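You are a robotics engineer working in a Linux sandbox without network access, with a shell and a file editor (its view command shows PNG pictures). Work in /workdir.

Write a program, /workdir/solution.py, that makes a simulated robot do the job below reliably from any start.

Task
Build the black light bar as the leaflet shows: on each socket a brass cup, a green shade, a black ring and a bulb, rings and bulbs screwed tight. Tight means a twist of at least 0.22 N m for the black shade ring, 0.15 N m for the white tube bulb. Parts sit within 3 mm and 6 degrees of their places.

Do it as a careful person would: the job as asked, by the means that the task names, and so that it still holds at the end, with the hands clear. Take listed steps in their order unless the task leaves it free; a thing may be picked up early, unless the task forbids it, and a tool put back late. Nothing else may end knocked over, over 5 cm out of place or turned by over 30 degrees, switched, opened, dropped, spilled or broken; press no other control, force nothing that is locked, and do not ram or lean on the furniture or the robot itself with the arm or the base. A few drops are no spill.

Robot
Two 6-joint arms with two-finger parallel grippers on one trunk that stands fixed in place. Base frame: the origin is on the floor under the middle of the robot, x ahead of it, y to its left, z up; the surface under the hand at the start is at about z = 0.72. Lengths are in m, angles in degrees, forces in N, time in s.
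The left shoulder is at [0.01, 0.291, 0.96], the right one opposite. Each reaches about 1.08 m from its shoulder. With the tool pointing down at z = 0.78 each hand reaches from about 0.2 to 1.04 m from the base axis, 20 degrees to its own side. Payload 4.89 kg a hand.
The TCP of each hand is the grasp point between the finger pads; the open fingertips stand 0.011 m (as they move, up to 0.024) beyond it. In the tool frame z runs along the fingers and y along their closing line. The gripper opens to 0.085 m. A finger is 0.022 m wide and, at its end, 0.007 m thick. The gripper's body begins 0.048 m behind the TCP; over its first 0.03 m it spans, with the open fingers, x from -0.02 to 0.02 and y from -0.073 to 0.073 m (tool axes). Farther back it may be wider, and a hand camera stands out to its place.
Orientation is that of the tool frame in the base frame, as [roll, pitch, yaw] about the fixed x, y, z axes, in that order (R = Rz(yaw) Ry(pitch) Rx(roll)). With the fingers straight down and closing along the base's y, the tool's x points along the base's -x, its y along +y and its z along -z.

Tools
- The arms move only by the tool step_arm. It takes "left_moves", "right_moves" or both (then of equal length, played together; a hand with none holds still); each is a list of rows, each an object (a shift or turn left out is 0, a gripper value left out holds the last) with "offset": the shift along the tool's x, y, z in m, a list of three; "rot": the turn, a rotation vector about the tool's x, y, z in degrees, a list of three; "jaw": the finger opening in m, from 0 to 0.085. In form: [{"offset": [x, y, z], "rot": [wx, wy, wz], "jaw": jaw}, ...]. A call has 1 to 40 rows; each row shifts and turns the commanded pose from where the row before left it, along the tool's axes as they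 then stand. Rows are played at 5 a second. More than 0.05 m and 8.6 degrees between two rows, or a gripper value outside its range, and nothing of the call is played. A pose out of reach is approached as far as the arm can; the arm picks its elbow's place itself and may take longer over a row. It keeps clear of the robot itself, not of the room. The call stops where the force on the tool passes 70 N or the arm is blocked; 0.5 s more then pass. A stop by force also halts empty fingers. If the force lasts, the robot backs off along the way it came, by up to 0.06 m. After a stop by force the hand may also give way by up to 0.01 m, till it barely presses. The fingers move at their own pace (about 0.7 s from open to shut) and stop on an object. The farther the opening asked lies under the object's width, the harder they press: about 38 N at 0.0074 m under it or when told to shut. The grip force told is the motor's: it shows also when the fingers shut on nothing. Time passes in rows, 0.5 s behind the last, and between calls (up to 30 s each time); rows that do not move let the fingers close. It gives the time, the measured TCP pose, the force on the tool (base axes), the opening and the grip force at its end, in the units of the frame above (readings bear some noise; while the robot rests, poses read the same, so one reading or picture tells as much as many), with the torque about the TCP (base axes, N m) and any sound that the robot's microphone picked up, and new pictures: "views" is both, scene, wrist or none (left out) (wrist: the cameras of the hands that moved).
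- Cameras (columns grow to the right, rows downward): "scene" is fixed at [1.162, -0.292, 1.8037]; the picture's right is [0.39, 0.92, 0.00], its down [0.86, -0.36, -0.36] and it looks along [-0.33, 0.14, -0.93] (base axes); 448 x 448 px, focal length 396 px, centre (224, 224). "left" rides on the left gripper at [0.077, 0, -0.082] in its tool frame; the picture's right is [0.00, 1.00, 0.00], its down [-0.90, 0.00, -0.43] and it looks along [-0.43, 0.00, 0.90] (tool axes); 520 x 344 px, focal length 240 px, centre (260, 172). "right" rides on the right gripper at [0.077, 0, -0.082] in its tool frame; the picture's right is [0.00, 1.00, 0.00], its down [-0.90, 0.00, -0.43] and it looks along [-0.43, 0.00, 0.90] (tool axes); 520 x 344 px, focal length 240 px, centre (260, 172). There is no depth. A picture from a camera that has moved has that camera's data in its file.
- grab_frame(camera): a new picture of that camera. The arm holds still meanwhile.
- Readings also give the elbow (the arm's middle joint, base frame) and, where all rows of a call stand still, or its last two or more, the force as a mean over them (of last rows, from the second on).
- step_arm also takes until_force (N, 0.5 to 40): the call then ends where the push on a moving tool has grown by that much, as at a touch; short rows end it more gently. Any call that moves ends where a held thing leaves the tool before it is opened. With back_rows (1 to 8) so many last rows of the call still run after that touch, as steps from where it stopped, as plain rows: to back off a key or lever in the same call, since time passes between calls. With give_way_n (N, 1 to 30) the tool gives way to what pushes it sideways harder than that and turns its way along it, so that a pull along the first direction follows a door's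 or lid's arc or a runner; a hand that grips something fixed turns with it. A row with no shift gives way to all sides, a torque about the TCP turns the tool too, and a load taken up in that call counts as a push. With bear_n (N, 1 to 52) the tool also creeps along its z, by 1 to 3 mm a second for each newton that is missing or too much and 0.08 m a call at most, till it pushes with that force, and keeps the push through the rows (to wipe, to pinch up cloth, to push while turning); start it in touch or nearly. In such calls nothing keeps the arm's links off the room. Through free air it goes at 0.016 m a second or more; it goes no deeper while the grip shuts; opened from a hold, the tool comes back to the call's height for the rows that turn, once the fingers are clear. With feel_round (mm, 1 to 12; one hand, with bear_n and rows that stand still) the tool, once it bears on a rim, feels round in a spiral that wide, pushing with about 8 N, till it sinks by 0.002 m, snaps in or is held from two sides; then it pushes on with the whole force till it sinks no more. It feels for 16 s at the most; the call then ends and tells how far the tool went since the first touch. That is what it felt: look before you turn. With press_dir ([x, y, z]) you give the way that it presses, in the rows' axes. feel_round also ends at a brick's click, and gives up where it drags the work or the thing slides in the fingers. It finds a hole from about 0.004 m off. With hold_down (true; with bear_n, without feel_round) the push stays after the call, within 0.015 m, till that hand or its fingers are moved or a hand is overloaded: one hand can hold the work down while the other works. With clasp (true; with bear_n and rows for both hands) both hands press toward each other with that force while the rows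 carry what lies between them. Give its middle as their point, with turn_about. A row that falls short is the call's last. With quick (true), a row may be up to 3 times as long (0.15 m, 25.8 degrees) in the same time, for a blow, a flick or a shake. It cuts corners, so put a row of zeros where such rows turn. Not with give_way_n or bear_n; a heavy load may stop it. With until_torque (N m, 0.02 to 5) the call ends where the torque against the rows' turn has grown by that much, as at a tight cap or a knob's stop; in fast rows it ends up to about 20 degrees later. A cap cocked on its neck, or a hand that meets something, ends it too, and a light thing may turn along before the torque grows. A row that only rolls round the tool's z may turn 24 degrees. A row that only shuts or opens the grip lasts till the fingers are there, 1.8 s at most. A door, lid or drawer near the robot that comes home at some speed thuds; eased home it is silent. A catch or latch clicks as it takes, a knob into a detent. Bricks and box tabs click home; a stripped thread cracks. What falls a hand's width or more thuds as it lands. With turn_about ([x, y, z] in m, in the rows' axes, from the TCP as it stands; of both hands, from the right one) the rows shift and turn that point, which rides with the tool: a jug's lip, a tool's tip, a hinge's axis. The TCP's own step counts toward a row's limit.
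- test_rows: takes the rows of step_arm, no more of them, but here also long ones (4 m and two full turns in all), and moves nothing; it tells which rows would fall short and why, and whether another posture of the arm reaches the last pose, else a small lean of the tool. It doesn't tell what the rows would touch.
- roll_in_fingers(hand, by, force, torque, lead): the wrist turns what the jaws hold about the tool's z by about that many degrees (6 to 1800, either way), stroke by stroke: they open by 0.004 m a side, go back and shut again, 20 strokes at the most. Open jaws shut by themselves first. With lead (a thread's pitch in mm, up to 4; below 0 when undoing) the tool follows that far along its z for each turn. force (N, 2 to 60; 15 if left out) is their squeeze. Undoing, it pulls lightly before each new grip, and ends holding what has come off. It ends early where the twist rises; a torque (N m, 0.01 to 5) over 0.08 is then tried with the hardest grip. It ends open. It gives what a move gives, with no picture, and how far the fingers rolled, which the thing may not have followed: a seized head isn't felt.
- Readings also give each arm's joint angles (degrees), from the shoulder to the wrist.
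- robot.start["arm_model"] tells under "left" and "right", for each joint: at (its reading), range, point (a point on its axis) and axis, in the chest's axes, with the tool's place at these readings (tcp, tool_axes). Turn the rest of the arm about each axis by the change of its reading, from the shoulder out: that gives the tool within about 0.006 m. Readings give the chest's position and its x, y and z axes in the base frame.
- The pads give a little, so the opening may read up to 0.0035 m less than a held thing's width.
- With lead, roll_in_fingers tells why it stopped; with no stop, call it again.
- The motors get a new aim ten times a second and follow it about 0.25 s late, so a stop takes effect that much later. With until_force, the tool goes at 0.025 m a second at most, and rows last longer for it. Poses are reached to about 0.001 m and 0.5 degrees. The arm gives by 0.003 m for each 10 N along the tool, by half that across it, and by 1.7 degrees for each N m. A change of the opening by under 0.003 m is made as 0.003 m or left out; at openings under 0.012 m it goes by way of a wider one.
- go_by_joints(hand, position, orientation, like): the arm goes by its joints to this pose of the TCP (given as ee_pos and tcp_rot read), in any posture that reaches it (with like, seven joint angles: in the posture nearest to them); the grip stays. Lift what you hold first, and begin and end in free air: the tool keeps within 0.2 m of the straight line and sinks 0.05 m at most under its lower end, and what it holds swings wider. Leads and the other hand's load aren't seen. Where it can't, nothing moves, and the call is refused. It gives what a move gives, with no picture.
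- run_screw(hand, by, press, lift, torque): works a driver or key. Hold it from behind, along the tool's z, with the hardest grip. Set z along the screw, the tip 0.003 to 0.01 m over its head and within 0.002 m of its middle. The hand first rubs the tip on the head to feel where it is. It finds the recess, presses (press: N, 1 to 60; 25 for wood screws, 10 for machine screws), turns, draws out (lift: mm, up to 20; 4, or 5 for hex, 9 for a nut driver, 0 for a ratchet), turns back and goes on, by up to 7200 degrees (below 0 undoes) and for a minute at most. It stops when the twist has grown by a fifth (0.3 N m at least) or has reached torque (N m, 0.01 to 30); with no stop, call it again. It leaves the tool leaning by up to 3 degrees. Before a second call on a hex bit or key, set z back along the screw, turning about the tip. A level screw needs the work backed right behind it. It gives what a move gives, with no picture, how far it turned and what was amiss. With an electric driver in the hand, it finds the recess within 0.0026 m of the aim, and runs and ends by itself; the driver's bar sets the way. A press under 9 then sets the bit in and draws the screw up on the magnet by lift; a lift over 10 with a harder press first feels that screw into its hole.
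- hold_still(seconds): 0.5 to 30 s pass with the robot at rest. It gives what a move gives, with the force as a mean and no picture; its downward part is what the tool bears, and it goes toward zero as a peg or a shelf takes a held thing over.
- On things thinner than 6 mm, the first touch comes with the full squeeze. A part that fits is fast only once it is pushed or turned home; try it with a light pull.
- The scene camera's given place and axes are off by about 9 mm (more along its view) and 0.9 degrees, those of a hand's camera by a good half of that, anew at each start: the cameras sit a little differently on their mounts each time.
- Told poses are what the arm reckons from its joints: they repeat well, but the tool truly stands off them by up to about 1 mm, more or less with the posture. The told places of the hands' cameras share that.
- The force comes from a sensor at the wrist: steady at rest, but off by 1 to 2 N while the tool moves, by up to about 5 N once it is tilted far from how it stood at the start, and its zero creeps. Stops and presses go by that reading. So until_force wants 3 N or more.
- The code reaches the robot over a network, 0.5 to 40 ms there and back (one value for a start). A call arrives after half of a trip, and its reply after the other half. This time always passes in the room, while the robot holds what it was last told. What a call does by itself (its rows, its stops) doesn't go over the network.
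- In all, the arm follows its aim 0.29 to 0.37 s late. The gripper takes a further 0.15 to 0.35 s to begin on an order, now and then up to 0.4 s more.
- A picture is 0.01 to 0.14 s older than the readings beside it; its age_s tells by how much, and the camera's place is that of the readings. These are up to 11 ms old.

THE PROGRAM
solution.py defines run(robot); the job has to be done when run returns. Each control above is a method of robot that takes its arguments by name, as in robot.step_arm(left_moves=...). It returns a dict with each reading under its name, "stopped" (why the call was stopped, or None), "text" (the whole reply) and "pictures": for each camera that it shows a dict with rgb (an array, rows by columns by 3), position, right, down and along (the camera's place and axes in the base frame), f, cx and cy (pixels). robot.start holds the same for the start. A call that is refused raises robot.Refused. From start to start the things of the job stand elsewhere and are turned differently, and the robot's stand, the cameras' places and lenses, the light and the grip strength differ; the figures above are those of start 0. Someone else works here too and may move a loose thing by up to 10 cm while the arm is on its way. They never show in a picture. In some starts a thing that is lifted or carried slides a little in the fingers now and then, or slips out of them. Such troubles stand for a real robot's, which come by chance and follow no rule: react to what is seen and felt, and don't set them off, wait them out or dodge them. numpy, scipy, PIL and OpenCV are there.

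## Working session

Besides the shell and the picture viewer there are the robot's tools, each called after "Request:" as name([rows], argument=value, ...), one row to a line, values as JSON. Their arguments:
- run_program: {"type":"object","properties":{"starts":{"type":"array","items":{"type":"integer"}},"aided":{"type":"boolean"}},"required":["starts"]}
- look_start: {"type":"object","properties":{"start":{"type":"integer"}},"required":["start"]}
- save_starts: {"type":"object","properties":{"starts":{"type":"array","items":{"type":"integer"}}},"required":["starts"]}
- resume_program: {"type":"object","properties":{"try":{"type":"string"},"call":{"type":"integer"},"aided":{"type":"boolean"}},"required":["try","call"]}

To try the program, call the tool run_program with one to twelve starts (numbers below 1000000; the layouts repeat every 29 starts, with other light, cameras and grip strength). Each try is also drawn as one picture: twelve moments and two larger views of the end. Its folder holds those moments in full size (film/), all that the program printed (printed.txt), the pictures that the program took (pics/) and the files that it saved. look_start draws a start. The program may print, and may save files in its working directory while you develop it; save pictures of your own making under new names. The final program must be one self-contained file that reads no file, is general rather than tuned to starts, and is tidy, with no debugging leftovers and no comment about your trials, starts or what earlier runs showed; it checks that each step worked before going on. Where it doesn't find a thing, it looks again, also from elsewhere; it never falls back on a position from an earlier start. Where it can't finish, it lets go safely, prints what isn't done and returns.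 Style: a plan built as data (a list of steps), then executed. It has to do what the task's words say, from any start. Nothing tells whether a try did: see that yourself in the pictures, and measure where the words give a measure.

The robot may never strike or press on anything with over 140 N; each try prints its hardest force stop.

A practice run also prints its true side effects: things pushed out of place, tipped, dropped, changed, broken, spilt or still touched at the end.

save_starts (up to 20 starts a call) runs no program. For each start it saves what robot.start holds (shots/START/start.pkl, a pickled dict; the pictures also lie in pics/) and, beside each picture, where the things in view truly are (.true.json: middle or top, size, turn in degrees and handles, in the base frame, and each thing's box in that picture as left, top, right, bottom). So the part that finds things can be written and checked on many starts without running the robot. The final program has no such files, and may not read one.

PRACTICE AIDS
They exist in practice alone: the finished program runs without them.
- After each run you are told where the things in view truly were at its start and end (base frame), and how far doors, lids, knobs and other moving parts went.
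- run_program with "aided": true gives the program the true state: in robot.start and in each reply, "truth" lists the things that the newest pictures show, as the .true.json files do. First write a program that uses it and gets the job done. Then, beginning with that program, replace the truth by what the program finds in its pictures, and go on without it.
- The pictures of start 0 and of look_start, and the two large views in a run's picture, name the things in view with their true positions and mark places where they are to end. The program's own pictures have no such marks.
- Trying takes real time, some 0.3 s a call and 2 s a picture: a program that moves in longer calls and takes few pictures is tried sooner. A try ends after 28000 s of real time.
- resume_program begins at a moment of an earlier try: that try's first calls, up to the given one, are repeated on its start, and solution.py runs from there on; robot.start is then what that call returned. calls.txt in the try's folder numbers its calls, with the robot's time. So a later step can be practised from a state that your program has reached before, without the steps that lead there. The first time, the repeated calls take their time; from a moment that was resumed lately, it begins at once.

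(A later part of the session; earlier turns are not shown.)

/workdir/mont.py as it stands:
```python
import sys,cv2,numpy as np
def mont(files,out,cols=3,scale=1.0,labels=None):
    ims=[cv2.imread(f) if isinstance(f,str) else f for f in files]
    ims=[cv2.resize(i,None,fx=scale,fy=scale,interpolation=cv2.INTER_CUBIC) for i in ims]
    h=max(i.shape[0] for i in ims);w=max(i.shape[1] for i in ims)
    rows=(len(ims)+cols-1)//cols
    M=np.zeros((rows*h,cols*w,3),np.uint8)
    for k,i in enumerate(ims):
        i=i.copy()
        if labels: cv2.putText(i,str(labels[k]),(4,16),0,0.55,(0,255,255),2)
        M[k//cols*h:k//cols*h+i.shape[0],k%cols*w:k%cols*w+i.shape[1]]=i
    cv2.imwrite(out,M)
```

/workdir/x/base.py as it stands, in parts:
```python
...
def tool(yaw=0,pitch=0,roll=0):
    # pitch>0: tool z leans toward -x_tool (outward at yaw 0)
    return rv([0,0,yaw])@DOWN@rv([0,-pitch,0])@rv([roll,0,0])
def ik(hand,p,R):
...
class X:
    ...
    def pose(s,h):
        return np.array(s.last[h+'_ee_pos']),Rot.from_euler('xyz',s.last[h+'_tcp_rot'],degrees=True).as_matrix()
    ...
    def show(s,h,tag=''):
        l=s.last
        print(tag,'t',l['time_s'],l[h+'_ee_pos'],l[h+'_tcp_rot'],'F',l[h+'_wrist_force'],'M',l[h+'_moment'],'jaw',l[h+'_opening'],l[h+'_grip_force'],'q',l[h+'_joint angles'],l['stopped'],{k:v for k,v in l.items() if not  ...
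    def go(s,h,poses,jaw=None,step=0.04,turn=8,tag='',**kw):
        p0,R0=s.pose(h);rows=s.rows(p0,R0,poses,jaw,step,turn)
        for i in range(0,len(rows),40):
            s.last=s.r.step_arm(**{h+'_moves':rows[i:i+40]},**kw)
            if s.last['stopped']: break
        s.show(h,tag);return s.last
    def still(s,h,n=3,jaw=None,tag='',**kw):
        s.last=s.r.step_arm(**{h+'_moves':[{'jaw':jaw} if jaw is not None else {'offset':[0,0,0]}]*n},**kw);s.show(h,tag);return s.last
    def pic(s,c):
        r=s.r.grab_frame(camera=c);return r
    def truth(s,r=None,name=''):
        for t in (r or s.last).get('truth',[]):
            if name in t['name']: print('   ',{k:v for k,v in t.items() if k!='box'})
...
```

View /workdir/v/a.png

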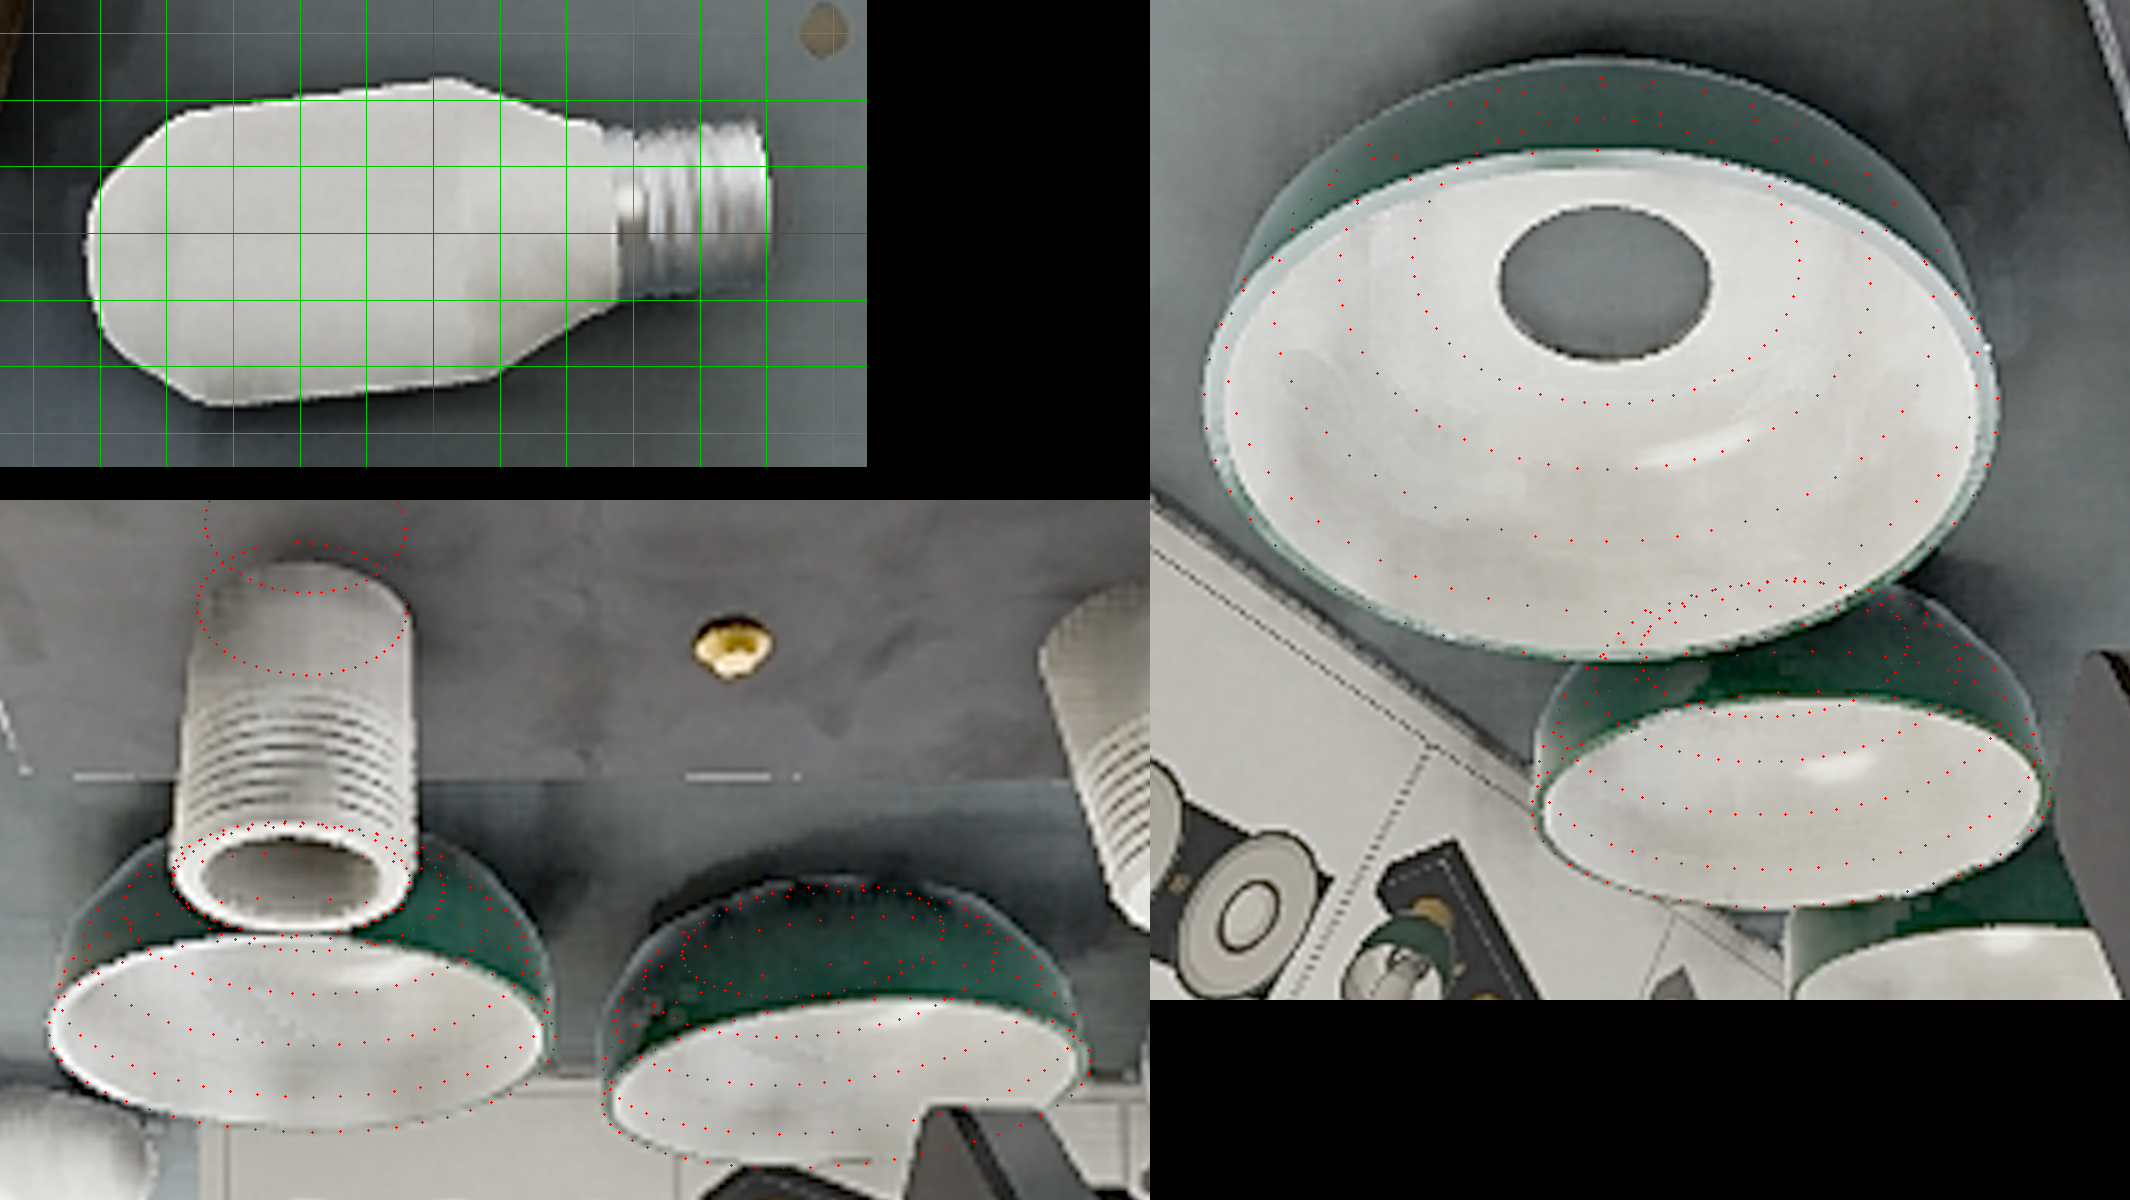

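```bash
cd /workdir; cat > x/e2.py <<'E'
def run(robot):
    x=X(robot);h='left';T=tool();S=np.array([.5,.26])
    at=lambda xy,z,R=T:(np.r_[xy,z],R)
    p,R=x.pose(h)
    c=[.387,.282]
    x.go(h,[at([.55,.4],1.0),at(c,.85),at(c,.78)],jaw=.075)
    x.go(h,[at(c,.746)],step=.01,until_force=8,tag='down')
    x.still(h,1,jaw=.04,tag='grip')
    x.go(h,[at(c,.84),at(S,.84)],views='wrist',tag='over');x.truth(name='cup')
    x.go(h,[at(S,.828)])
    x.go(h,[at(S,.76)],step=.004,until_force=6,tag='insert',views='wrist');x.truth(name='cup');print(x.last['text'])
    x.still(h,1,jaw=.07)
    x.go(h,[at(S,.86)],views='wrist');x.truth(name='cup')
    c=np.array([.676,.253]);o=np.array([0,.061])
    x.go(h,[at(c+o,.86),at(c+o,.80)],jaw=.02,views='wrist')
    x.go(h,[at(c+o,.772)],step=.01,until_force=8,tag='down')
    x.still(h,1,jaw=.0,tag='grip')
    x.still(h,3,views='wrist');x.truth(name='shade')
    x.go(h,[at(c+o,.87),at(S+o,.87)],views='both',tag='over');x.truth(name='shade')
    x.go(h,[at(S+o,.85)])
    x.go(h,[at(S+o,.81)],step=.004,until_force=6,tag='insert',views='wrist');x.truth(name='shade')
    x.still(h,1,jaw=.02)
    x.go(h,[at(S+o,.88)],views='wrist');x.truth(name='shade')
    c=[.623,.383];T2=tool(90)
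    x.go(h,[at(c,.88),at(c,.78)],jaw=.075)
    x.go(h,[at(c,.7475)],step=.01,until_force=8,tag='down')
    x.still(h,1,jaw=.04,tag='grip')
    x.go(h,[at(c,.86),at(S,.86)],views='wrist',tag='over');x.truth(name='ring')
    x.go(h,[at(S,.83)])
    x.go(h,[at(S,.80)],step=.003,until_force=5,tag='insert',views='wrist');x.truth(name='ring')
    for k in range(3):
        x.last=robot.roll_in_fingers(hand=h,by=720,force=20,torque=.3,lead=2.5);x.show(h,'roll');print(x.last['text'][:100]);
        x.truth(x.pic(h),name='ring')
E
cat x/base.py x/e2.py > solution.py
```

```text
(no output)
```

Request:
run_program(starts=[12], aided=true)

```text
start 12: the program ran to its end; ended at 142 s after 29 calls; force stops 0; side effects: none; picture: runs/005_start12/film.png
truly, at the start (base frame, m): brass socket cup middle [0.617, 0.534, 0.733], turned -30.0 degrees; green enamel shade middle [0.676, 0.253, 0.742], turned 176.0 degrees; brass socket cup middle [0.427, 0.419, 0.733], turned -97.0 degrees; green enamel shade middle [0.674, 0.097, 0.742], turned -89.0 degrees; brass socket cup middle [0.387, 0.282, 0.733], turned -36.0 degrees; green enamel shade middle [0.643, -0.045, 0.742], turned -90.0 degrees; black shade ring middle [0.721, 0.407, 0.728], turned -113.0 degrees; white tube bulb middle [0.38, 0.029, 0.742], turned 163.0 degrees; black shade ring middle [0.434, 0.503, 0.728], turned 170.0 degrees; white tube bulb middle [0.454, -0.297, 0.742], turned -164.0 degrees; black shade ring middle [0.623, 0.383, 0.728], turned 68.0 degrees; white tube bulb middle [0.793, -0.149, 0.742], turned 128.0 degrees; bulb block middle [0.57, -0.19, 0.732], turned -90.0 degrees; black light bar middle [0.5, 0.11, 0.757], turned -90.0 degrees; short notched divider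 middle [0.485, -0.435, 0.748], turned -90.0 degrees; leaflet middle [0.863, 0.124, 0.853], turned -91.0 degrees
truly, at the end (base frame, m): brass socket cup middle [0.617, 0.534, 0.733], turned -30.0 degrees; green enamel shade middle [0.5, 0.261, 0.793], turned 176.0 degrees; brass socket cup middle [0.427, 0.419, 0.733], turned -97.0 degrees; green enamel shade middle [0.674, 0.097, 0.742], turned -89.0 degrees; brass socket cup middle [0.499, 0.26, 0.758], turned -36.0 degrees; green enamel shade middle [0.643, -0.045, 0.742], turned -90.0 degrees; black shade ring middle [0.721, 0.407, 0.728], turned -113.0 degrees; white tube bulb middle [0.38, 0.029, 0.742], turned 163.0 degrees; white tube bulb middle [0.454, -0.297, 0.742], turned -164.0 degrees; black shade ring middle [0.499, 0.26, 0.782], turned 58.0 degrees; white tube bulb middle [0.793, -0.149, 0.742], turned 128.0 degrees; black light bar middle [0.499, 0.11, 0.757], turned -90.0 degrees; bulb block middle [0.57, -0.19, 0.732], turned -90.0 degrees; leaflet middle [0.863, 0.124, 0.853], turned -91.0 degrees; short notched divider middle [0.485, -0.435, 0.748], turned -90.0 degrees; walnut cup peg middle [0.636, -0.46, 0.759], turned -90.0 degrees
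lack shade ring', 'centre': [0.5, 0.26, 0.791], 'size': [0.055, 0.055, 0.016], 'yaw': 69.0, 'tilt': 0, 'foot_top_z': [0.783, 0.799]}
roll t 90.3 [0.4994, 0.2604, 0.8063] [-179.0, 0.5, 179.9] F [0.4, -0.4, -0.3] M [0.06, 0.07, -0.01] jaw 0.0671 0.1 q [2.8, 16.2, 0.0, 128.6, 145.4, 89.0, 2.7] None {'fingers rolled': 720.0, 'strokes': 6}
time_s: 90.3
left_ee_pos: [0.4994, 0.2604, 0.8063]
left_tcp_rot: [-179.0, 0.5, 179.9]
left_wrist_for
    {'name': 'black shade ring', 'centre': [0.721, 0.407, 0.728], 'size': [0.055, 0.055, 0.016], 'yaw': -113.0, 'tilt': 0, 'foot_top_z': [0.72, 0.736]}
    {'name': 'black shade ring', 'centre': [0.434, 0.503, 0.728], 'size': [0.055, 0.055, 0.016], 'yaw': 170.0, 'tilt': 0, 'foot_top_z': [0.72, 0.736]}
    {'name': 'black shade ring', 'centre': [0.5, 0.26, 0.785], 'size': [0.055, 0.055, 0.016], 'yaw': 69.0, 'tilt': 0, 'foot_top_z': [0.777, 0.793]}
roll t 130.2 [0.4996, 0.2599, 0.8039] [-178.9, 0.3, 165.3] F [0.0, 0.3, 0.0] M [-0.04, 0.02, -0.01] jaw 0.0671 0.0 q [2.7, 16.7, 0.0, 128.4, 145.2, 88.8, -12.0] the twist at the wrist rose to the torque asked for {'fingers rolled': 352.0, 'strokes': 5}
time_s: 130.2
left_ee_pos: [0.4996, 0.2599, 0.8039]
left_tcp_rot: [-178.9, 0.3, 165.3]
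left_wrist_fo
    {'name': 'black shade ring', 'centre': [0.721, 0.407, 0.728], 'size': [0.055, 0.055, 0.016], 'yaw': -113.0, 'tilt': 0, 'foot_top_z': [0.72, 0.736]}
    {'name': 'black shade ring', 'centre': [0.434, 0.503, 0.728], 'size': [0.055, 0.055, 0.016], 'yaw': 170.0, 'tilt': 0, 'foot_top_z': [0.72, 0.736]}
    {'name': 'black shade ring', 'centre': [0.499, 0.26, 0.782], 'size': [0.055, 0.055, 0.016], 'yaw': 59.0, 'tilt': 0, 'foot_top_z': [0.774, 0.79]}
roll t 142.2 [0.4996, 0.2598, 0.8038] [-179.3, 0.3, 164.1] F [-0.1, 0.1, -0.2] M [-0.02, 0.0, -0.01] jaw 0.0664 0.0 q [3.0, 16.7, 0.0, 128.3, 145.2, 89.3, -13.0] the twist at the wrist rose to the torque asked for {'fingers rolled': 0.0, 'strokes': 2}
time_s: 142.2
left_ee_pos: [0.4996, 0.2598, 0.8038]
left_tcp_rot: [-179.3, 0.3, 164.1]
left_wrist_fo
    {'name': 'black shade ring', 'centre': [0.721, 0.407, 0.728], 'size': [0.055, 0.055, 0.016], 'yaw': -113.0, 'tilt': 0, 'foot_top_z': [0.72, 0.736]}
    {'name': 'black shade ring', 'centre': [0.434, 0.503, 0.728], 'size': [0.055, 0.055, 0.016], 'yaw': 170.0, 'tilt': 0, 'foot_top_z': [0.72, 0.736]}
    {'name': 'black shade ring', 'centre': [0.499, 0.26, 0.782], 'size': [0.055, 0.055, 0.016], 'yaw': 58.0, 'tilt': 0, 'foot_top_z': [0.774, 0.79]}
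```

```bash
cd /workdir; sed -i 's/^    def truth.*/    def truth(s,r=None,name="",near=None):/; s/^            if name in t\[.name.\]: print.*/            if name in t["name"] and (near is None or np.hypot(*(np.array(t["centre"][:2])-near[:2]))<.08): print("   ",t["name"],t["centre"],t["yaw"],t["tilt"])/' x/base.py
sed -i "s/'chest','pictures'/'chest','left j','right j','pictures'/" x/base.py
grep -v "^left_\|^right_\|^chest\|^time" runs/005_start12/printed.txt | grep -v "0.72, 0.7" | sed "s/\"left joints allow[^]]*]//; s/'size[^]]*]//" | cut -c1-330 | head -50; cat runs/005_start12/calls.txt | tr '\n' ';'; python3 -c "
from mont import *
import glob
f=sorted(glob.glob('runs/005_start12/pics/*left.png'))[1:];print(f)
mont(f,'v/a.png',4,0.9)
"
```

```text
 t 3.0 [0.3863, 0.2813, 0.7804] [-180.0, -0.1, 180.0] F [-0.2, -0.1, 0.2] M [0.02, -0.03, 0.0] jaw 0.0752 0.1 q [0.8, 9.1, 0.0, 146.5, 155.4, 90.0, 0.8] None {}
down t 5.1 [0.3876, 0.2823, 0.7461] [-180.0, -0.1, 180.0] F [0.0, 0.1, 0.2] M [-0.01, 0.02, 0.01] jaw 0.0752 0.1 q [0.6, 17.1, 0.0, 147.4, 164.5, 90.0, 0.6] None {}
grip t 6.3 [0.3877, 0.2823, 0.7462] [-180.0, -0.1, 180.0] F [0.1, 0.0, 0.5] M [0.03, 0.03, 0.01] jaw 0.0537 36.4 q [0.6, 17.1, 0.0, 147.5, 164.5, 90.0, 0.6] None {}
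over t 8.2 [0.4998, 0.2602, 0.8407] [180.0, 0.1, -180.0] F [-0.3, -0.3, -0.5] M [0.04, -0.04, -0.01] jaw 0.0537 37.0 q [3.3, 11.9, 0.0, 126.5, 138.5, 90.0, 3.3] None {}
    {'name': 'brass socket cup', 'centre': [0.499, 0.26, 0.828], , 'yaw': -36.0, 'tilt': 0, 'foot_top_z': [0.814, 0.841]}
 t 9.0 [0.4996, 0.2593, 0.828] [180.0, 0.1, -180.0] F [-0.2, 0.0, -0.1] M [0.0, -0.01, 0.01] jaw 0.0537 36.2 q [3.4, 13.6, 0.0, 127.1, 140.8, 90.0, 3.4] None {}
insert t 10.5 [0.4998, 0.2595, 0.8174] [180.0, 0.1, -180.0] F [0.0, 0.1, -1.2] M [-0.02, 0.01, -0.01] jaw 0.0537 36.3 q [3.4, 15.0, 0.0, 127.6, 142.6, 90.0, 3.4] stopped in row 5 (left hand): the force on the tool changed by as much as was asked; the commanded pose now lies on the row's line, as far along as the tool got {}
    {'name': 'brass socket cup', 'centre': [0.499, 0.259, 0.804], , 'yaw': -36.0, 'tilt': 1, 'foot_top_z': [0.791, 0.818]}
left joints allow a turn about the tool's z of: [170.0, -170.0]
stopped in row 5 (left hand): the force on the tool changed by as much as was asked; the commanded pose now lies on the row's line, as far along as the tool got
 t 12.0 [0.4997, 0.2595, 0.8176] [180.0, 0.1, -180.0] F [-0.4, 0.0, -0.5] M [-0.01, -0.04, -0.01] jaw 0.0704 0.0 q [3.4, 15.0, 0.0, 127.6, 142.6, 90.0, 3.4] None {}
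 t 13.0 [0.5005, 0.2604, 0.86] [-179.9, 0.1, -180.0] F [-0.2, 0.2, -0.4] M [-0.01, -0.04, -0.01] jaw 0.0704 0.1 q [3.3, 9.6, 0.0, 125.3, 135.1, 90.0, 3.3] None {}
    {'name': 'brass socket cup', 'centre': [0.499, 0.26, 0.758], , 'yaw': -36.0, 'tilt': 0, 'foot_top_z': [0.745, 0.771]}
 t 15.1 [0.6762, 0.3142, 0.8004] [-179.9, -0.2, -180.0] F [0.1, -0.1, 0.3] M [0.01, 0.02, 0.0] jaw 0.0205 0.1 q [-2.7, 32.9, 0.0, 101.4, 134.1, 89.9, -2.7] None {}
down t 16.9 [0.6756, 0.3138, 0.7718] [-179.9, -0.2, -180.0] F [0.0, -0.2, 0.1] M [0.04, 0.02, 0.0] jaw 0.0205 0.1 q [-2.6, 35.7, 0.0, 102.2, 137.7, 89.9, -2.6] None {}
grip t 18.1 [0.6755, 0.314, 0.7718] [179.8, 0.3, -179.9] F [0.4, 0.6, 0.0] M [-0.04, -0.01, 0.03] jaw 0.0048 34.6 q [-2.5, 35.6, 0.0, 102.5, 138.5, 90.2, -2.5] None {}
 t 19.4 [0.6755, 0.314, 0.7718] [179.8, 0.3, -179.9] F [0.5, 0.8, 0.4] M [-0.09, 0.01, 0.02] jaw 0.0048 34.6 q [-2.5, 35.6, 0.0, 102.5, 138.5, 90.2, -2.5] None {}
over t 21.7 [0.5002, 0.3213, 0.8701] [180.0, -0.3, -180.0] F [0.2, 0.1, -1.7] M [0.06, 0.04, -0.02] jaw 0.0048 35.1 q [-4.6, 6.4, 0.0, 127.1, 133.2, 90.0, -4.6] None {}
    {'name': 'green enamel shade', 'centre': [0.5, 0.261, 0.84], , 'yaw': 176.0, 'tilt': 1, 'foot_top_z': [0.817, 0.863]}
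 t 22.5 [0.5003, 0.3212, 0.8503] [179.9, 0.0, 180.0] F [-0.1, 0.0, -1.1] M [0.08, 0.0, 0.0] jaw 0.0048 34.2 q [-4.5, 8.8, 0.0, 128.4, 137.2, 90.1, -4.5] None {}
insert t 25.0 [0.5008, 0.3204, 0.8227] [180.0, 0.0, 180.0] F [-0.1, 0.2, 0.2] M [-0.02, -0.04, 0.01] jaw 0.0048 34.4 q [-4.5, 12.5, 0.0, 129.8, 142.3, 90.0, -4.5] stopped in row 10 (left hand): the force on the tool changed by as much as was asked; the commanded pose now lies on the row's line, as far along as the tool got {}
    {'name': 'green enamel shade', 'centre': [0.501, 0.261, 0.793], , 'yaw': 176.0, 'tilt': 0, 'foot_top_z': [0.771, 0.816]}
 t 26.2 [0.5008, 0.3204, 0.8228] [180.0, 0.0, 180.0] F [-0.2, 0.0, 0.0] M [0.0, -0.03, 0.0] jaw 0.02 0.1 q [-4.5, 12.5, 0.0, 129.8, 142.3, 90.0, -4.5] None {}
 t 27.3 [0.4999, 0.3213, 0.88] [180.0, 0.1, 180.0] F [0.1, -0.2, -0.8] M [0.01, 0.03, -0.02] jaw 0.02 0.0 q [-4.6, 5.1, 0.0, 126.7, 131.9, 90.0, -4.6] None {}
    {'name': 'green enamel shade', 'centre': [0.501, 0.261, 0.793], , 'yaw': 175.0, 'tilt': 0, 'foot_top_z': [0.771, 0.815]}
 t 29.4 [0.6226, 0.3828, 0.7799] [180.0, -0.1, 180.0] F [0.0, 0.3, 0.3] M [-0.03, -0.01, -0.02] jaw 0.0752 0.0 q [-10.0, 29.2, 0.0, 112.9, 141.9, 90.0, -10.0] None {}
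down t 31.3 [0.623, 0.3827, 0.7475] [180.0, -0.1, 180.0] F [0.1, -0.1, -0.1] M [0.03, 0.02, 0.01] jaw 0.0752 0.1 q [-9.9, 33.0, 0.0, 113.4, 146.3, 90.0, -9.9] None {}
grip t 32.8 [0.623, 0.3827, 0.7477] [180.0, -0.1, 180.0] F [0.1, 0.1, 0.2] M [-0.02, 0.02, 0.01] jaw 0.0543 37.1 q [-9.9, 33.0, 0.0, 113.4, 146.3, 90.0, -9.9] None {}
over t 35.0 [0.4994, 0.2603, 0.8597] [180.0, 0.1, 180.0] F [-0.1, 0.3, 0.1] M [-0.07, 0.01, -0.01] jaw 0.0543 36.9 q [3.3, 9.6, 0.0, 125.5, 135.2, 90.0, 3.3] None {}
    {'name': 'black shade ring', 'centre': [0.5, 0.26, 0.84], , 'yaw': 69.0, 'tilt': 0, 'foot_top_z': [0.832, 0.848]}
 t 35.9 [0.5001, 0.2604, 0.8303] [180.0, 0.1, 180.0] F [0.1, 0.1, -0.4] M [0.0, 0.02, 0.02] jaw 0.0543 36.6 q [3.3, 13.3, 0.0, 127.0, 140.4, 90.0, 3.3] None {}
insert t 38.2 [0.5, 0.2603, 0.8108] [180.0, 0.1, 180.0] F [-0.1, 0.0, 0.9] M [0.02, 0.0, 0.0] jaw 0.0543 36.4 q [3.3, 15.9, 0.0, 127.9, 143.9, 90.0, 3.3] stopped in row 9 (left hand): the force on the tool changed by as much as was asked; the commanded pose now lies on the row's line, as far along as the tool got {}
    {'name': 'black shade ring', 'centre': [0.5, 0.26, 0.791], , 'yaw': 69.0, 'tilt': 0, 'foot_top_z': [0.783, 0.799]}
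roll t 90.3 [0.4994, 0.2604, 0.8063] [-179.0, 0.5, 179.9] F [0.4, -0.4, -0.3] M [0.06, 0.07, -0.01] jaw 0.0671 0.1 q [2.8, 16.2, 0.0, 128.6, 145.4, 89.0, 2.7] None {'fingers rolled': 720.0, 'strokes': 6}
    {'name': 'black shade ring', 'centre': [0.5, 0.26, 0.785], , 'yaw': 69.0, 'tilt': 0, 'foot_top_z': [0.777, 0.793]}
roll t 130.2 [0.4996, 0.2599, 0.8039] [-178.9, 0.3, 165.3] F [0.0, 0.3, 0.0] M [-0.04, 0.02, -0.01] jaw 0.0671 0.0 q [2.7, 16.7, 0.0, 128.4, 145.2, 88.8, -12.0] the twist at the wrist rose to the torque asked for {'fingers rolled': 352.0, 'strokes': 5}
    {'name': 'black shade ring', 'centre': [0.499, 0.26, 0.782], , 'yaw': 59.0, 'tilt': 0, 'foot_top_z': [0.774, 0.79]}
roll t 142.2 [0.4996, 0.2598, 0.8038] [-179.3, 0.3, 164.1] F [-0.1, 0.1, -0.2] M [-0.02, 0.0, -0.01] jaw 0.0664 0.0 q [3.0, 16.7, 0.0, 128.3, 145.2, 89.3, -13.0] the twist at the wrist rose to the torque asked for {'fingers rolled': 0.0, 'strokes': 2}
    {'name': 'black shade ring', 'centre': [0.499, 0.26, 0.782], , 'yaw': 58.0, 'tilt': 0, 'foot_top_z': [0.774, 0.79]}
1 3.0 s step_arm;2 5.1 s step_arm;3 6.3 s step_arm;4 8.2 s step_arm;5 9.0 s step_arm;6 10.5 s step_arm;7 12.0 s step_arm;8 13.0 s step_arm;9 15.1 s step_arm;10 16.9 s step_arm;11 18.1 s step_arm;12 19.4 s step_arm;13 21.7 s step_arm;14 22.5 s step_arm;15 25.0 s step_arm;16 26.2 s step_arm;17 27.3 s step_arm;18 29.4 s step_arm;19 31.3 s step_arm;20 32.8 s step_arm;21 35.0 s step_arm;22 35.9 s step_arm;23 38.2 s step_arm;24 90.3 s roll_in_fingers;25 90.3 s grab_frame;26 130.2 s roll_in_fingers;27 130.2 s grab_frame;28 142.2 s roll_in_fingers;29 142.3 s grab_frame;['runs/005_start12/pics/005_left.png', 'runs/005_start12/pics/007_left.png', 'runs/005_start12/pics/010_left.png', 'runs/005_start12/pics/011_left.png', 'runs/005_start12/pics/015_left.png',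 'runs/005_start12/pics/016_left.png', 'runs/005_start12/pics/018_left.png', 'runs/005_start12/pics/020_left.png', 'runs/005_start12/pics/026_left.png', 'runs/005_start12/pics/028_left.png', 'runs/005_start12/pics/032_left.png', 'runs/005_start12/pics/035_left.png', 'runs/005_start12/pics/038_left.png']
```

View /workdir/v/a.png

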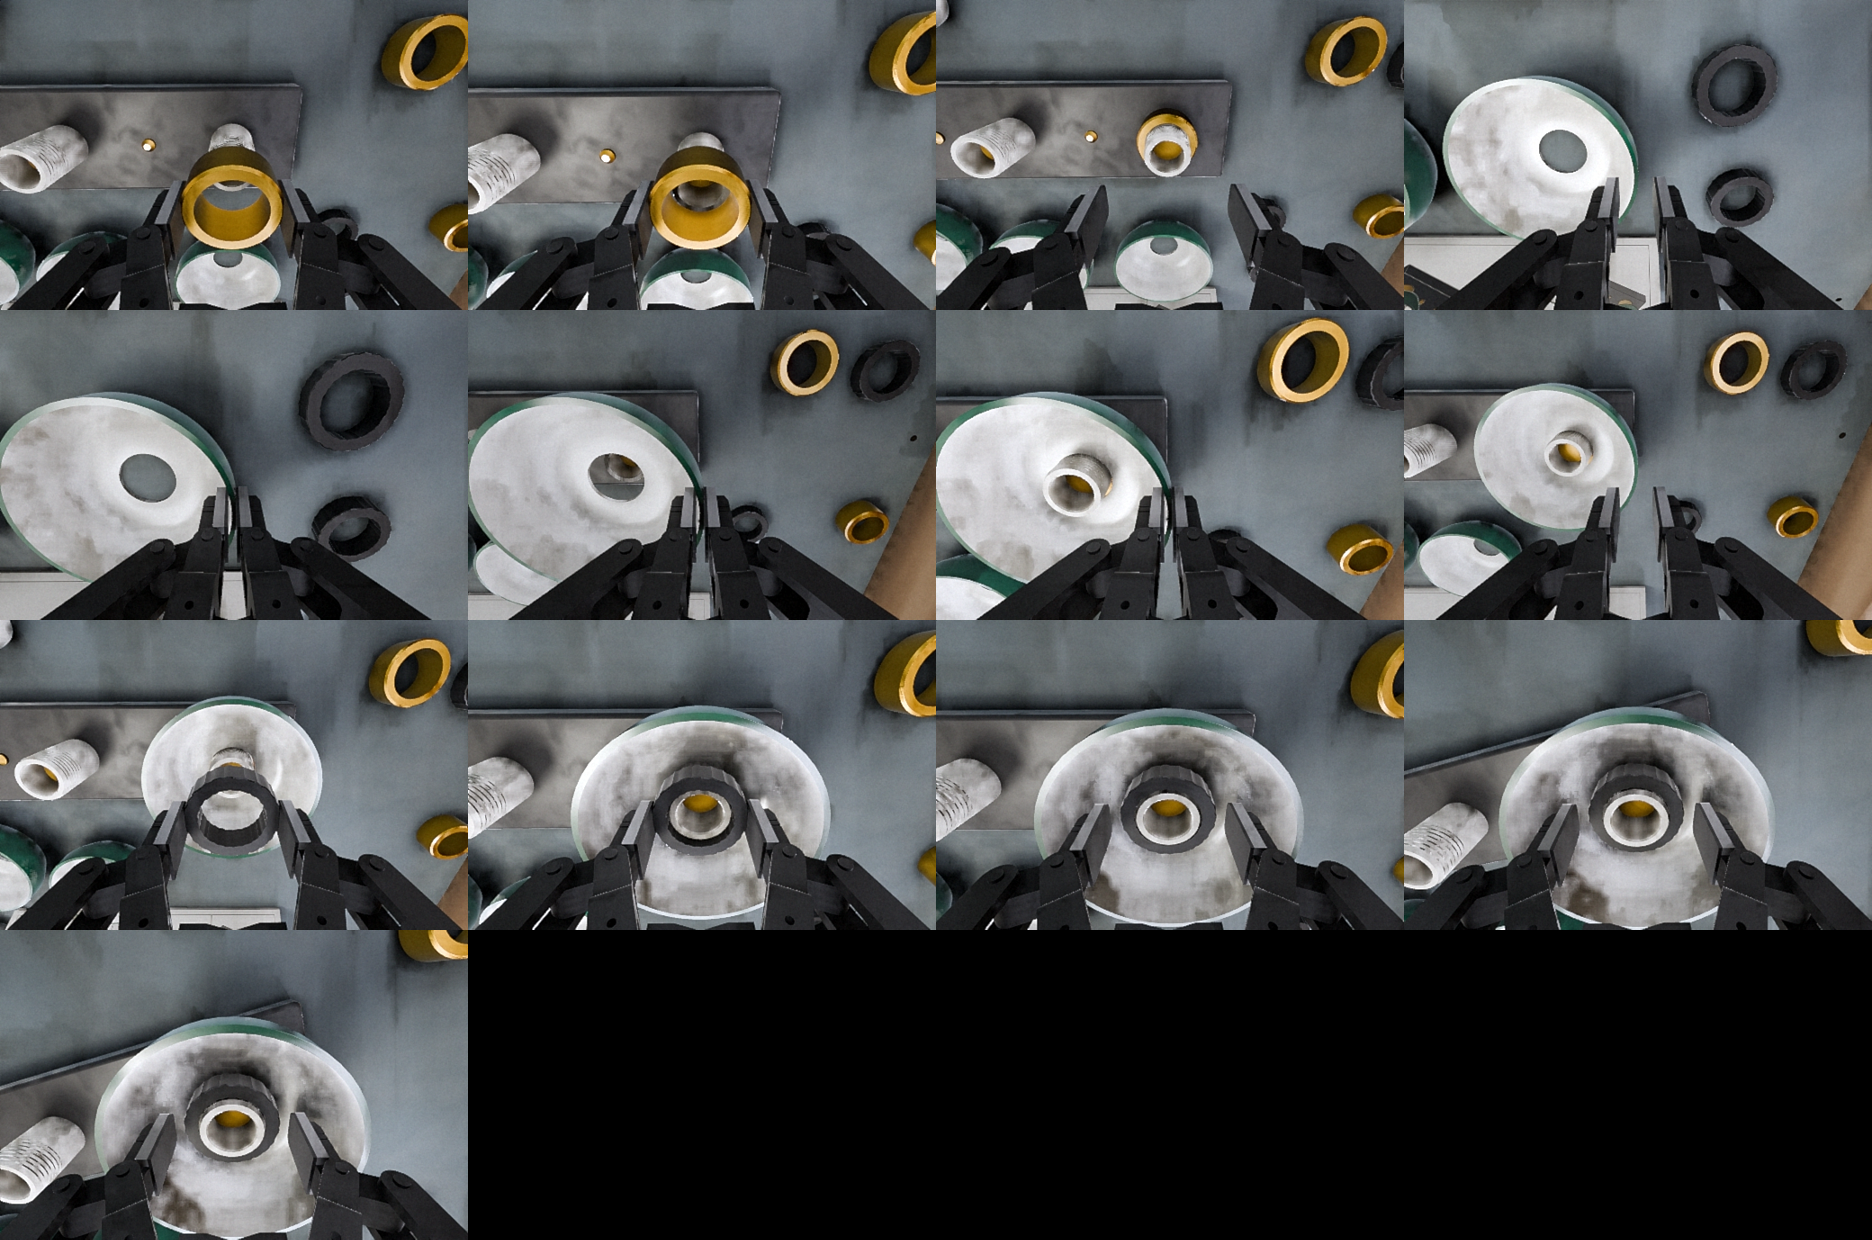

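```bash
cd /workdir; cat > x/e3.py <<'E'
def run(robot):
    x=X(robot);h='left';T=tool();S=np.array([.499,.26])
    x.last=robot.hold_still(seconds=.5)
    at=lambda xy,z,R=T:(np.r_[xy,z],R)
    p,R=x.pose(h)
    x.go(h,[(np.r_[S,.80],tool(-15))]);x.still(h,3)
    x.still(h,1,jaw=.04)
    for k in range(8):
        x.last=robot.step_arm(left_moves=[{'rot':[0,0,1.5]},{'rot':[0,0,0]},{'rot':[0,0,0]}],views='wrist' if k%2 else 'none');x.show(h,'tw');x.truth(name='ring',near=S);x.truth(name='bar')
    x.still(h,1,jaw=.065)
    x.go(h,[at(S,.92,tool(-15))])
    az=np.radians(-101);e=np.array([np.cos(az),np.sin(az),-.05]);B=np.array([.38,.029,.742])
    R=tool(79,-40);g=B-.018*e-.004*R[:,2];print(ik(h,g,R))
    x.go(h,[(g-.1*R[:,2]+[0,0,.1],R),(g-.06*R[:,2],R)],jaw=.07,views='both');x.truth(name='bulb',near=B)
    x.go(h,[(g,R)],step=.01,until_force=8)
    x.still(h,1,jaw=.035,views='wrist');x.truth(name='bulb',near=B)
    b=R.T@e/np.linalg.norm(e);c=R.T@(B-g);print(b,c)
    pit=np.degrees(np.arctan2(b[0],b[2]));R2=tool(0,pit);print(pit,R2@b)
    P=lambda z:(np.r_[S,z+.0515]-R2@c,R2)
    print(ik(h,*P(.80)))
    x.go(h,[(g+[0,0,.2],R),P(.87),P(.82)],views='both');x.truth(name='bulb',near=S)
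    t=[t for t in x.last['truth'] if t['name'].endswith('bulb') and t['centre'][2]>.8][0]
    d=np.r_[S-t['centre'][:2],0];print(d)
    x.go(h,[(P(.80)[0]+d,R2)],views='wrist');x.truth(name='bulb',near=S)
    x.go(h,[(P(.765)[0]+d,R2)],step=.003,until_force=4,views='wrist');x.truth(name='bulb',near=S)
    x.still(h,1,jaw=.06)
    x.still(h,3,views='wrist');x.truth(name='bulb',near=S)
    p,R=x.pose(h)
    x.go(h,[(p-.06*R[:,2],R),at(S,.94)],jaw=.07,views='wrist');x.truth(name='bulb',near=S)
    x.go(h,[at(S,.86)],step=.01,until_force=8)
    x.still(h,1,jaw=.035,views='wrist');x.truth(name='bulb',near=S)
    for k in range(4):
        x.last=robot.roll_in_fingers(hand=h,by=360,force=20,torque=.22,lead=3);x.show(h,'roll')
        x.truth(x.pic(h),name='bulb',near=S)
E
cat x/base.py x/e3.py > solution.py
```

```text
(no output)
```

Request:
resume_program(try="runs/005_start12", call=29, aided=true)

```text
start 12: the program ran to its end; ended at 304 s after 33 calls; force stops 0; side effects: none; picture: runs/006_start12/film.png
truly, at the start (base frame, m): brass socket cup middle [0.617, 0.534, 0.733], turned -30.0 degrees; green enamel shade middle [0.676, 0.253, 0.742], turned 176.0 degrees; brass socket cup middle [0.427, 0.419, 0.733], turned -97.0 degrees; green enamel shade middle [0.674, 0.097, 0.742], turned -89.0 degrees; brass socket cup middle [0.387, 0.282, 0.733], turned -36.0 degrees; green enamel shade middle [0.643, -0.045, 0.742], turned -90.0 degrees; black shade ring middle [0.721, 0.407, 0.728], turned -113.0 degrees; white tube bulb middle [0.38, 0.029, 0.742], turned 163.0 degrees; black shade ring middle [0.434, 0.503, 0.728], turned 170.0 degrees; white tube bulb middle [0.454, -0.297, 0.742], turned -164.0 degrees; black shade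 ring middle [0.623, 0.383, 0.728], turned 68.0 degrees; white tube bulb middle [0.793, -0.149, 0.742], turned 128.0 degrees; bulb block middle [0.57, -0.19, 0.732], turned -90.0 degrees; black light bar middle [0.5, 0.11, 0.757], turned -90.0 degrees; short notched divider middle [0.485, -0.435, 0.748], turned -90.0 degrees; leaflet middle [0.863, 0.124, 0.853], turned -91.0 degrees
truly, at the end (base frame, m): brass socket cup middle [0.617, 0.534, 0.733], turned -30.0 degrees; green enamel shade middle [0.501, 0.261, 0.793], turned 174.0 degrees; brass socket cup middle [0.427, 0.419, 0.733], turned -97.0 degrees; green enamel shade middle [0.674, 0.097, 0.742], turned -89.0 degrees; brass socket cup middle [0.499, 0.26, 0.758], turned -37.0 degrees; green enamel shade middle [0.643, -0.045, 0.742], turned -90.0 degrees; black shade ring middle [0.721, 0.407, 0.728], turned -113.0 degrees; white tube bulb middle [0.5, 0.26, 0.824], turned 161.0 degrees; black shade ring middle [0.434, 0.503, 0.728], turned 170.0 degrees; white tube bulb middle [0.454, -0.297, 0.742], turned -164.0 degrees; black shade ring middle [0.5, 0.26, 0.782], turned 52.0 degrees; white tube bulb middle [0.793, -0.149, 0.742], turned 128.0 degrees; black light bar middle [0.5, 0.11, 0.757], turned -90.0 degrees; bulb block middle [0.57, -0.19, 0.732], turned -90.0 degrees; leaflet middle [0.863, 0.124, 0.853], turned -91.0 degrees; short notched divider middle [0.485, -0.435, 0.748], turned -90.0 degrees
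0, 151.2, 220.8, 94.2, 3.9] None {}
    white tube bulb [0.5, 0.26, 0.85] 157.0 6
 t 176.4 [0.498, 0.2602, 0.8628] [-179.9, 47.3, -179.8] F [2.1, 1.2, 1.5] M [-0.25, 0.06, -0.17] jaw 0.0444 29.7 q [5.6, 25.1, 0.0, 151.1, 223.4, 94.2, 4.0] stopped in row 6 (left hand): the force on the tool changed by as much as was asked; the commanded pose now lies on the row's line, as far along as the tool got {}
    white tube bulb [0.501, 0.26, 0.841] 157.0 5
 t 177.7 [0.4977, 0.2603, 0.8628] [-179.9, 47.3, -179.7] F [0.3, 2.0, 0.7] M [-0.22, 0.17, -0.18] jaw 0.0601 0.2 q [5.6, 25.1, 0.0, 151.1, 223.5, 94.2, 4.0] None {}
 t 178.9 [0.4977, 0.2603, 0.8628] [-179.9, 47.3, -179.7] F [0.4, 1.9, 0.7] M [-0.22, 0.16, -0.17] jaw 0.0601 0.0 q [5.6, 25.1, 0.0, 151.1, 223.5, 94.2, 4.0] None {}
    white tube bulb [0.5, 0.26, 0.834] 157.0 0
 t 181.2 [0.4985, 0.2598, 0.9402] [179.9, -0.4, 179.7] F [-0.2, 0.3, -0.4] M [-0.05, -0.01, 0.01] jaw 0.07 0.1 q [3.4, 1.8, 0.0, 119.2, 120.6, 90.1, 3.1] None {}
    white tube bulb [0.5, 0.26, 0.834] 157.0 0
 t 185.1 [0.5, 0.26, 0.86] [179.9, 0.1, 179.7] F [-0.2, -0.2, 0.2] M [0.03, -0.01, 0.01] jaw 0.0695 0.1 q [3.4, 9.6, 0.0, 125.3, 135.0, 90.1, 3.1] None {}
 t 186.5 [0.5001, 0.2604, 0.8602] [-179.8, 0.1, -179.9] F [0.3, 1.7, 0.9] M [0.08, 0.01, 0.01] jaw 0.0444 30.7 q [3.2, 9.5, 0.0, 125.4, 135.0, 89.8, 3.3] None {}
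    white tube bulb [0.5, 0.26, 0.834] 157.0 0
roll t 216.8 [0.4989, 0.2605, 0.8573] [-179.2, 0.6, -179.8] F [0.3, -0.3, 0.3] M [0.04, 0.05, -0.01] jaw 0.066 0.1 q [2.9, 9.5, 0.0, 126.3, 136.4, 89.2, 3.0] None {'fingers rolled': 360.0, 'strokes': 4}
    white tube bulb [0.5, 0.26, 0.831] 157.0 0
roll t 250.2 [0.4997, 0.2606, 0.8553] [-179.1, 0.6, 179.8] F [-0.1, -0.4, -0.2] M [0.07, -0.01, -0.01] jaw 0.0649 0.0 q [2.8, 9.9, 0.0, 126.3, 136.8, 89.1, 2.6] None {'fingers rolled': 360.0, 'strokes': 4}
    white tube bulb [0.5, 0.26, 0.827] 156.0 0
roll t 291.7 [0.4993, 0.2606, 0.8527] [-179.0, 0.5, -171.5] F [-0.1, -0.3, -0.3] M [0.02, 0.0, 0.0] jaw 0.0649 0.0 q [2.8, 10.1, 0.0, 126.6, 137.4, 89.1, 11.3] the twist at the wrist rose to the torque asked for {'fingers rolled': 331.0, 'strokes': 5}
    white tube bulb [0.5, 0.26, 0.824] 163.0 0
roll t 304.4 [0.499, 0.2606, 0.8532] [-179.0, 0.5, -173.1] F [0.3, -0.3, 0.1] M [0.04, 0.04, -0.01] jaw 0.0649 0.2 q [2.8, 10.0, 0.0, 126.5, 137.2, 89.1, 9.6] the twist at the wrist rose to the torque asked for {'fingers rolled': 0.0, 'strokes': 2}
    white tube bulb [0.5, 0.26, 0.824] 161.0 0
```

```bash
cd /workdir; cut -c1-200 runs/006_start12/printed.txt | sed 's/q \[.*//' | head -46; python3 -c "
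from mont import *
import glob
f=sorted(glob.glob('runs/006_start12/pics/*left.png'));print(f)
mont(f[-13:-1],'v/a.png',4,0.9)
"
```

```text
 t 144.2 [0.4986, 0.2595, 0.8001] [179.8, 0.0, 165.0] F [-0.3, -0.3, -0.3] M [0.03, -0.03, 0.0] jaw 0.0664 0.1 
 t 145.4 [0.4988, 0.2595, 0.8003] [179.9, 0.0, 165.0] F [0.0, -0.1, -0.2] M [0.02, 0.01, 0.0] jaw 0.0664 0.1 
 t 146.7 [0.4988, 0.2598, 0.8005] [179.7, 0.0, 164.9] F [-0.4, 2.2, 0.3] M [-0.81, 0.05, 0.15] jaw 0.0537 36.4 
tw t 147.9 [0.4987, 0.2599, 0.8003] [179.6, 0.0, 164.0] F [0.1, -0.7, -0.4] M [0.94, -0.14, -0.09] jaw 0.0532 36.8 
    black shade ring [0.499, 0.26, 0.782] 58.0 0
    black light bar [0.499, 0.11, 0.757] -90.0 0
tw t 149.2 [0.4987, 0.2599, 0.8001] [179.7, 0.0, 162.6] F [0.8, 1.5, 0.2] M [-0.78, 0.22, 0.62] jaw 0.0532 36.0 
    black shade ring [0.499, 0.26, 0.782] 57.0 0
    black light bar [0.499, 0.11, 0.757] -90.0 0
tw t 150.4 [0.4986, 0.2599, 0.7998] [179.8, 0.0, 161.1] F [-0.4, -1.4, 0.0] M [0.94, -0.33, 0.02] jaw 0.0532 37.1 
    black shade ring [0.499, 0.26, 0.782] 56.0 0
    black light bar [0.499, 0.11, 0.757] -90.0 0
tw t 151.7 [0.4985, 0.26, 0.7996] [179.7, 0.0, 159.7] F [1.7, 0.0, -0.2] M [0.65, -0.14, 0.63] jaw 0.0532 37.1 
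    black shade ring [0.499, 0.26, 0.782] 55.0 0
    black light bar [0.499, 0.11, 0.757] -90.0 0
tw t 152.9 [0.4985, 0.2602, 0.7993] [179.9, -0.1, 158.5] F [-3.1, -0.9, 1.9] M [-0.44, 0.19, 0.34] jaw 0.0532 36.8 
    black shade ring [0.499, 0.26, 0.782] 55.0 0
    black light bar [0.499, 0.11, 0.757] -90.0 0
tw t 154.2 [0.4984, 0.2603, 0.7993] [180.0, -0.1, 157.2] F [2.2, 1.7, -1.2] M [-0.45, 0.19, 1.15] jaw 0.0537 36.6 
    black shade ring [0.499, 0.26, 0.782] 54.0 0
    black light bar [0.499, 0.11, 0.757] -90.0 0
tw t 155.4 [0.4996, 0.2603, 0.7992] [179.9, -0.1, 155.7] F [-2.1, -0.4, 0.2] M [-0.6, 0.35, 0.65] jaw 0.0537 36.9 
    black shade ring [0.5, 0.26, 0.782] 53.0 0
    black light bar [0.5, 0.11, 0.757] -90.0 0
tw t 156.7 [0.4995, 0.2604, 0.7993] [179.9, -0.2, 154.6] F [-0.6, -1.2, -0.6] M [0.48, -0.34, 0.85] jaw 0.0537 37.1 
    black shade ring [0.5, 0.26, 0.782] 52.0 0
    black light bar [0.5, 0.11, 0.757] -90.0 0
 t 158.6 [0.4995, 0.2603, 0.7993] [180.0, -0.2, 154.6] F [-0.1, 0.1, -0.4] M [0.0, 0.0, -0.01] jaw 0.0656 0.1 
 t 160.0 [0.4978, 0.26, 0.921] [179.8, 0.3, 163.4] F [-0.2, 0.2, -0.2] M [-0.03, -0.01, -0.01] jaw 0.0656 0.0 
[ 12.8509  33.1397 137.9144 172.6065  50.0251  92.4155]
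 t 164.1 [0.3906, 0.0859, 0.7924] [179.8, -40.3, -101.0] F [0.7, 1.0, 0.2] M [-0.06, 0.08, -0.08] jaw 0.0708 0.1 
    white tube bulb [0.38, 0.029, 0.742] 163.0 93
 t 167.2 [0.3849, 0.0501, 0.7458] [179.8, -39.7, -100.9] F [0.2, 1.1, 0.4] M [-0.06, 0.03, -0.05] jaw 0.0708 0.0 
 t 168.6 [0.3849, 0.05, 0.7459] [179.8, -39.7, -100.9] F [0.1, 0.7, 1.2] M [0.01, 0.01, -0.05] jaw 0.0444 29.8 
    white tube bulb [0.381, 0.028, 0.742] 162.0 93
[ 0.733  -0.      0.6802] [ 0.0132 -0.      0.0163]
47.13759477388825 [-0. -0. -1.]
[  5.5986  22.2778 151.315  220.5938  94.1007   3.8149]
 t 173.9 [0.4948, 0.2603, 0.8922] [180.0, 47.3, -179.8] F [0.4, 2.8, 0.3] M [-0.3, 0.16, -0.26] jaw 0.0444 30.1 
    white tube bulb [0.498, 0.26, 0.87] 157.0 5
[0.001 0.    0.   ]
 t 174.7 [0.4972, 0.2604, 0.8719] [-179.9, 47.2, -179.8] F [1.0, 2.3, 0.3] M [-0.25, 0.21, -0.2] jaw 0.0444 29.9 
    white tube bulb [0.5, 0.26, 0.85] 157.0 6
 t 176.4 [0.498, 0.2602, 0.8628] [-179.9, 47.3, -179.8] F [2.1, 1.2, 1.5] M [-0.25, 0.06, -0.17] jaw 0.0444 29.7 
    white tube bulb [0.501, 0.26, 0.841] 157.0 5
 t 177.7 [0.4977, 0.2603, 0.8628] [-179.9, 47.3, -179.7] F [0.3, 2.0, 0.7] M [-0.22, 0.17, -0.18] jaw 0.0601 0.2 
['runs/006_start12/pics/039_left.png', 'runs/006_start12/pics/045_left.png', 'runs/006_start12/pics/048_left.png', 'runs/006_start12/pics/050_left.png', 'runs/006_start12/pics/052_left.png', 'runs/006_start12/pics/056_left.png', 'runs/006_start12/pics/058_left.png', 'runs/006_start12/pics/059_left.png', 'runs/006_start12/pics/060_left.png', 'runs/006_start12/pics/061_left.png', 'runs/006_start12/pics/063_left.png', 'runs/006_start12/pics/064_left.png', 'runs/006_start12/pics/067_left.png', 'runs/006_start12/pics/070_left.png', 'runs/006_start12/pics/073_left.png', 'runs/006_start12/pics/076_left.png',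 'runs/006_start12/pics/078_left.png']
```

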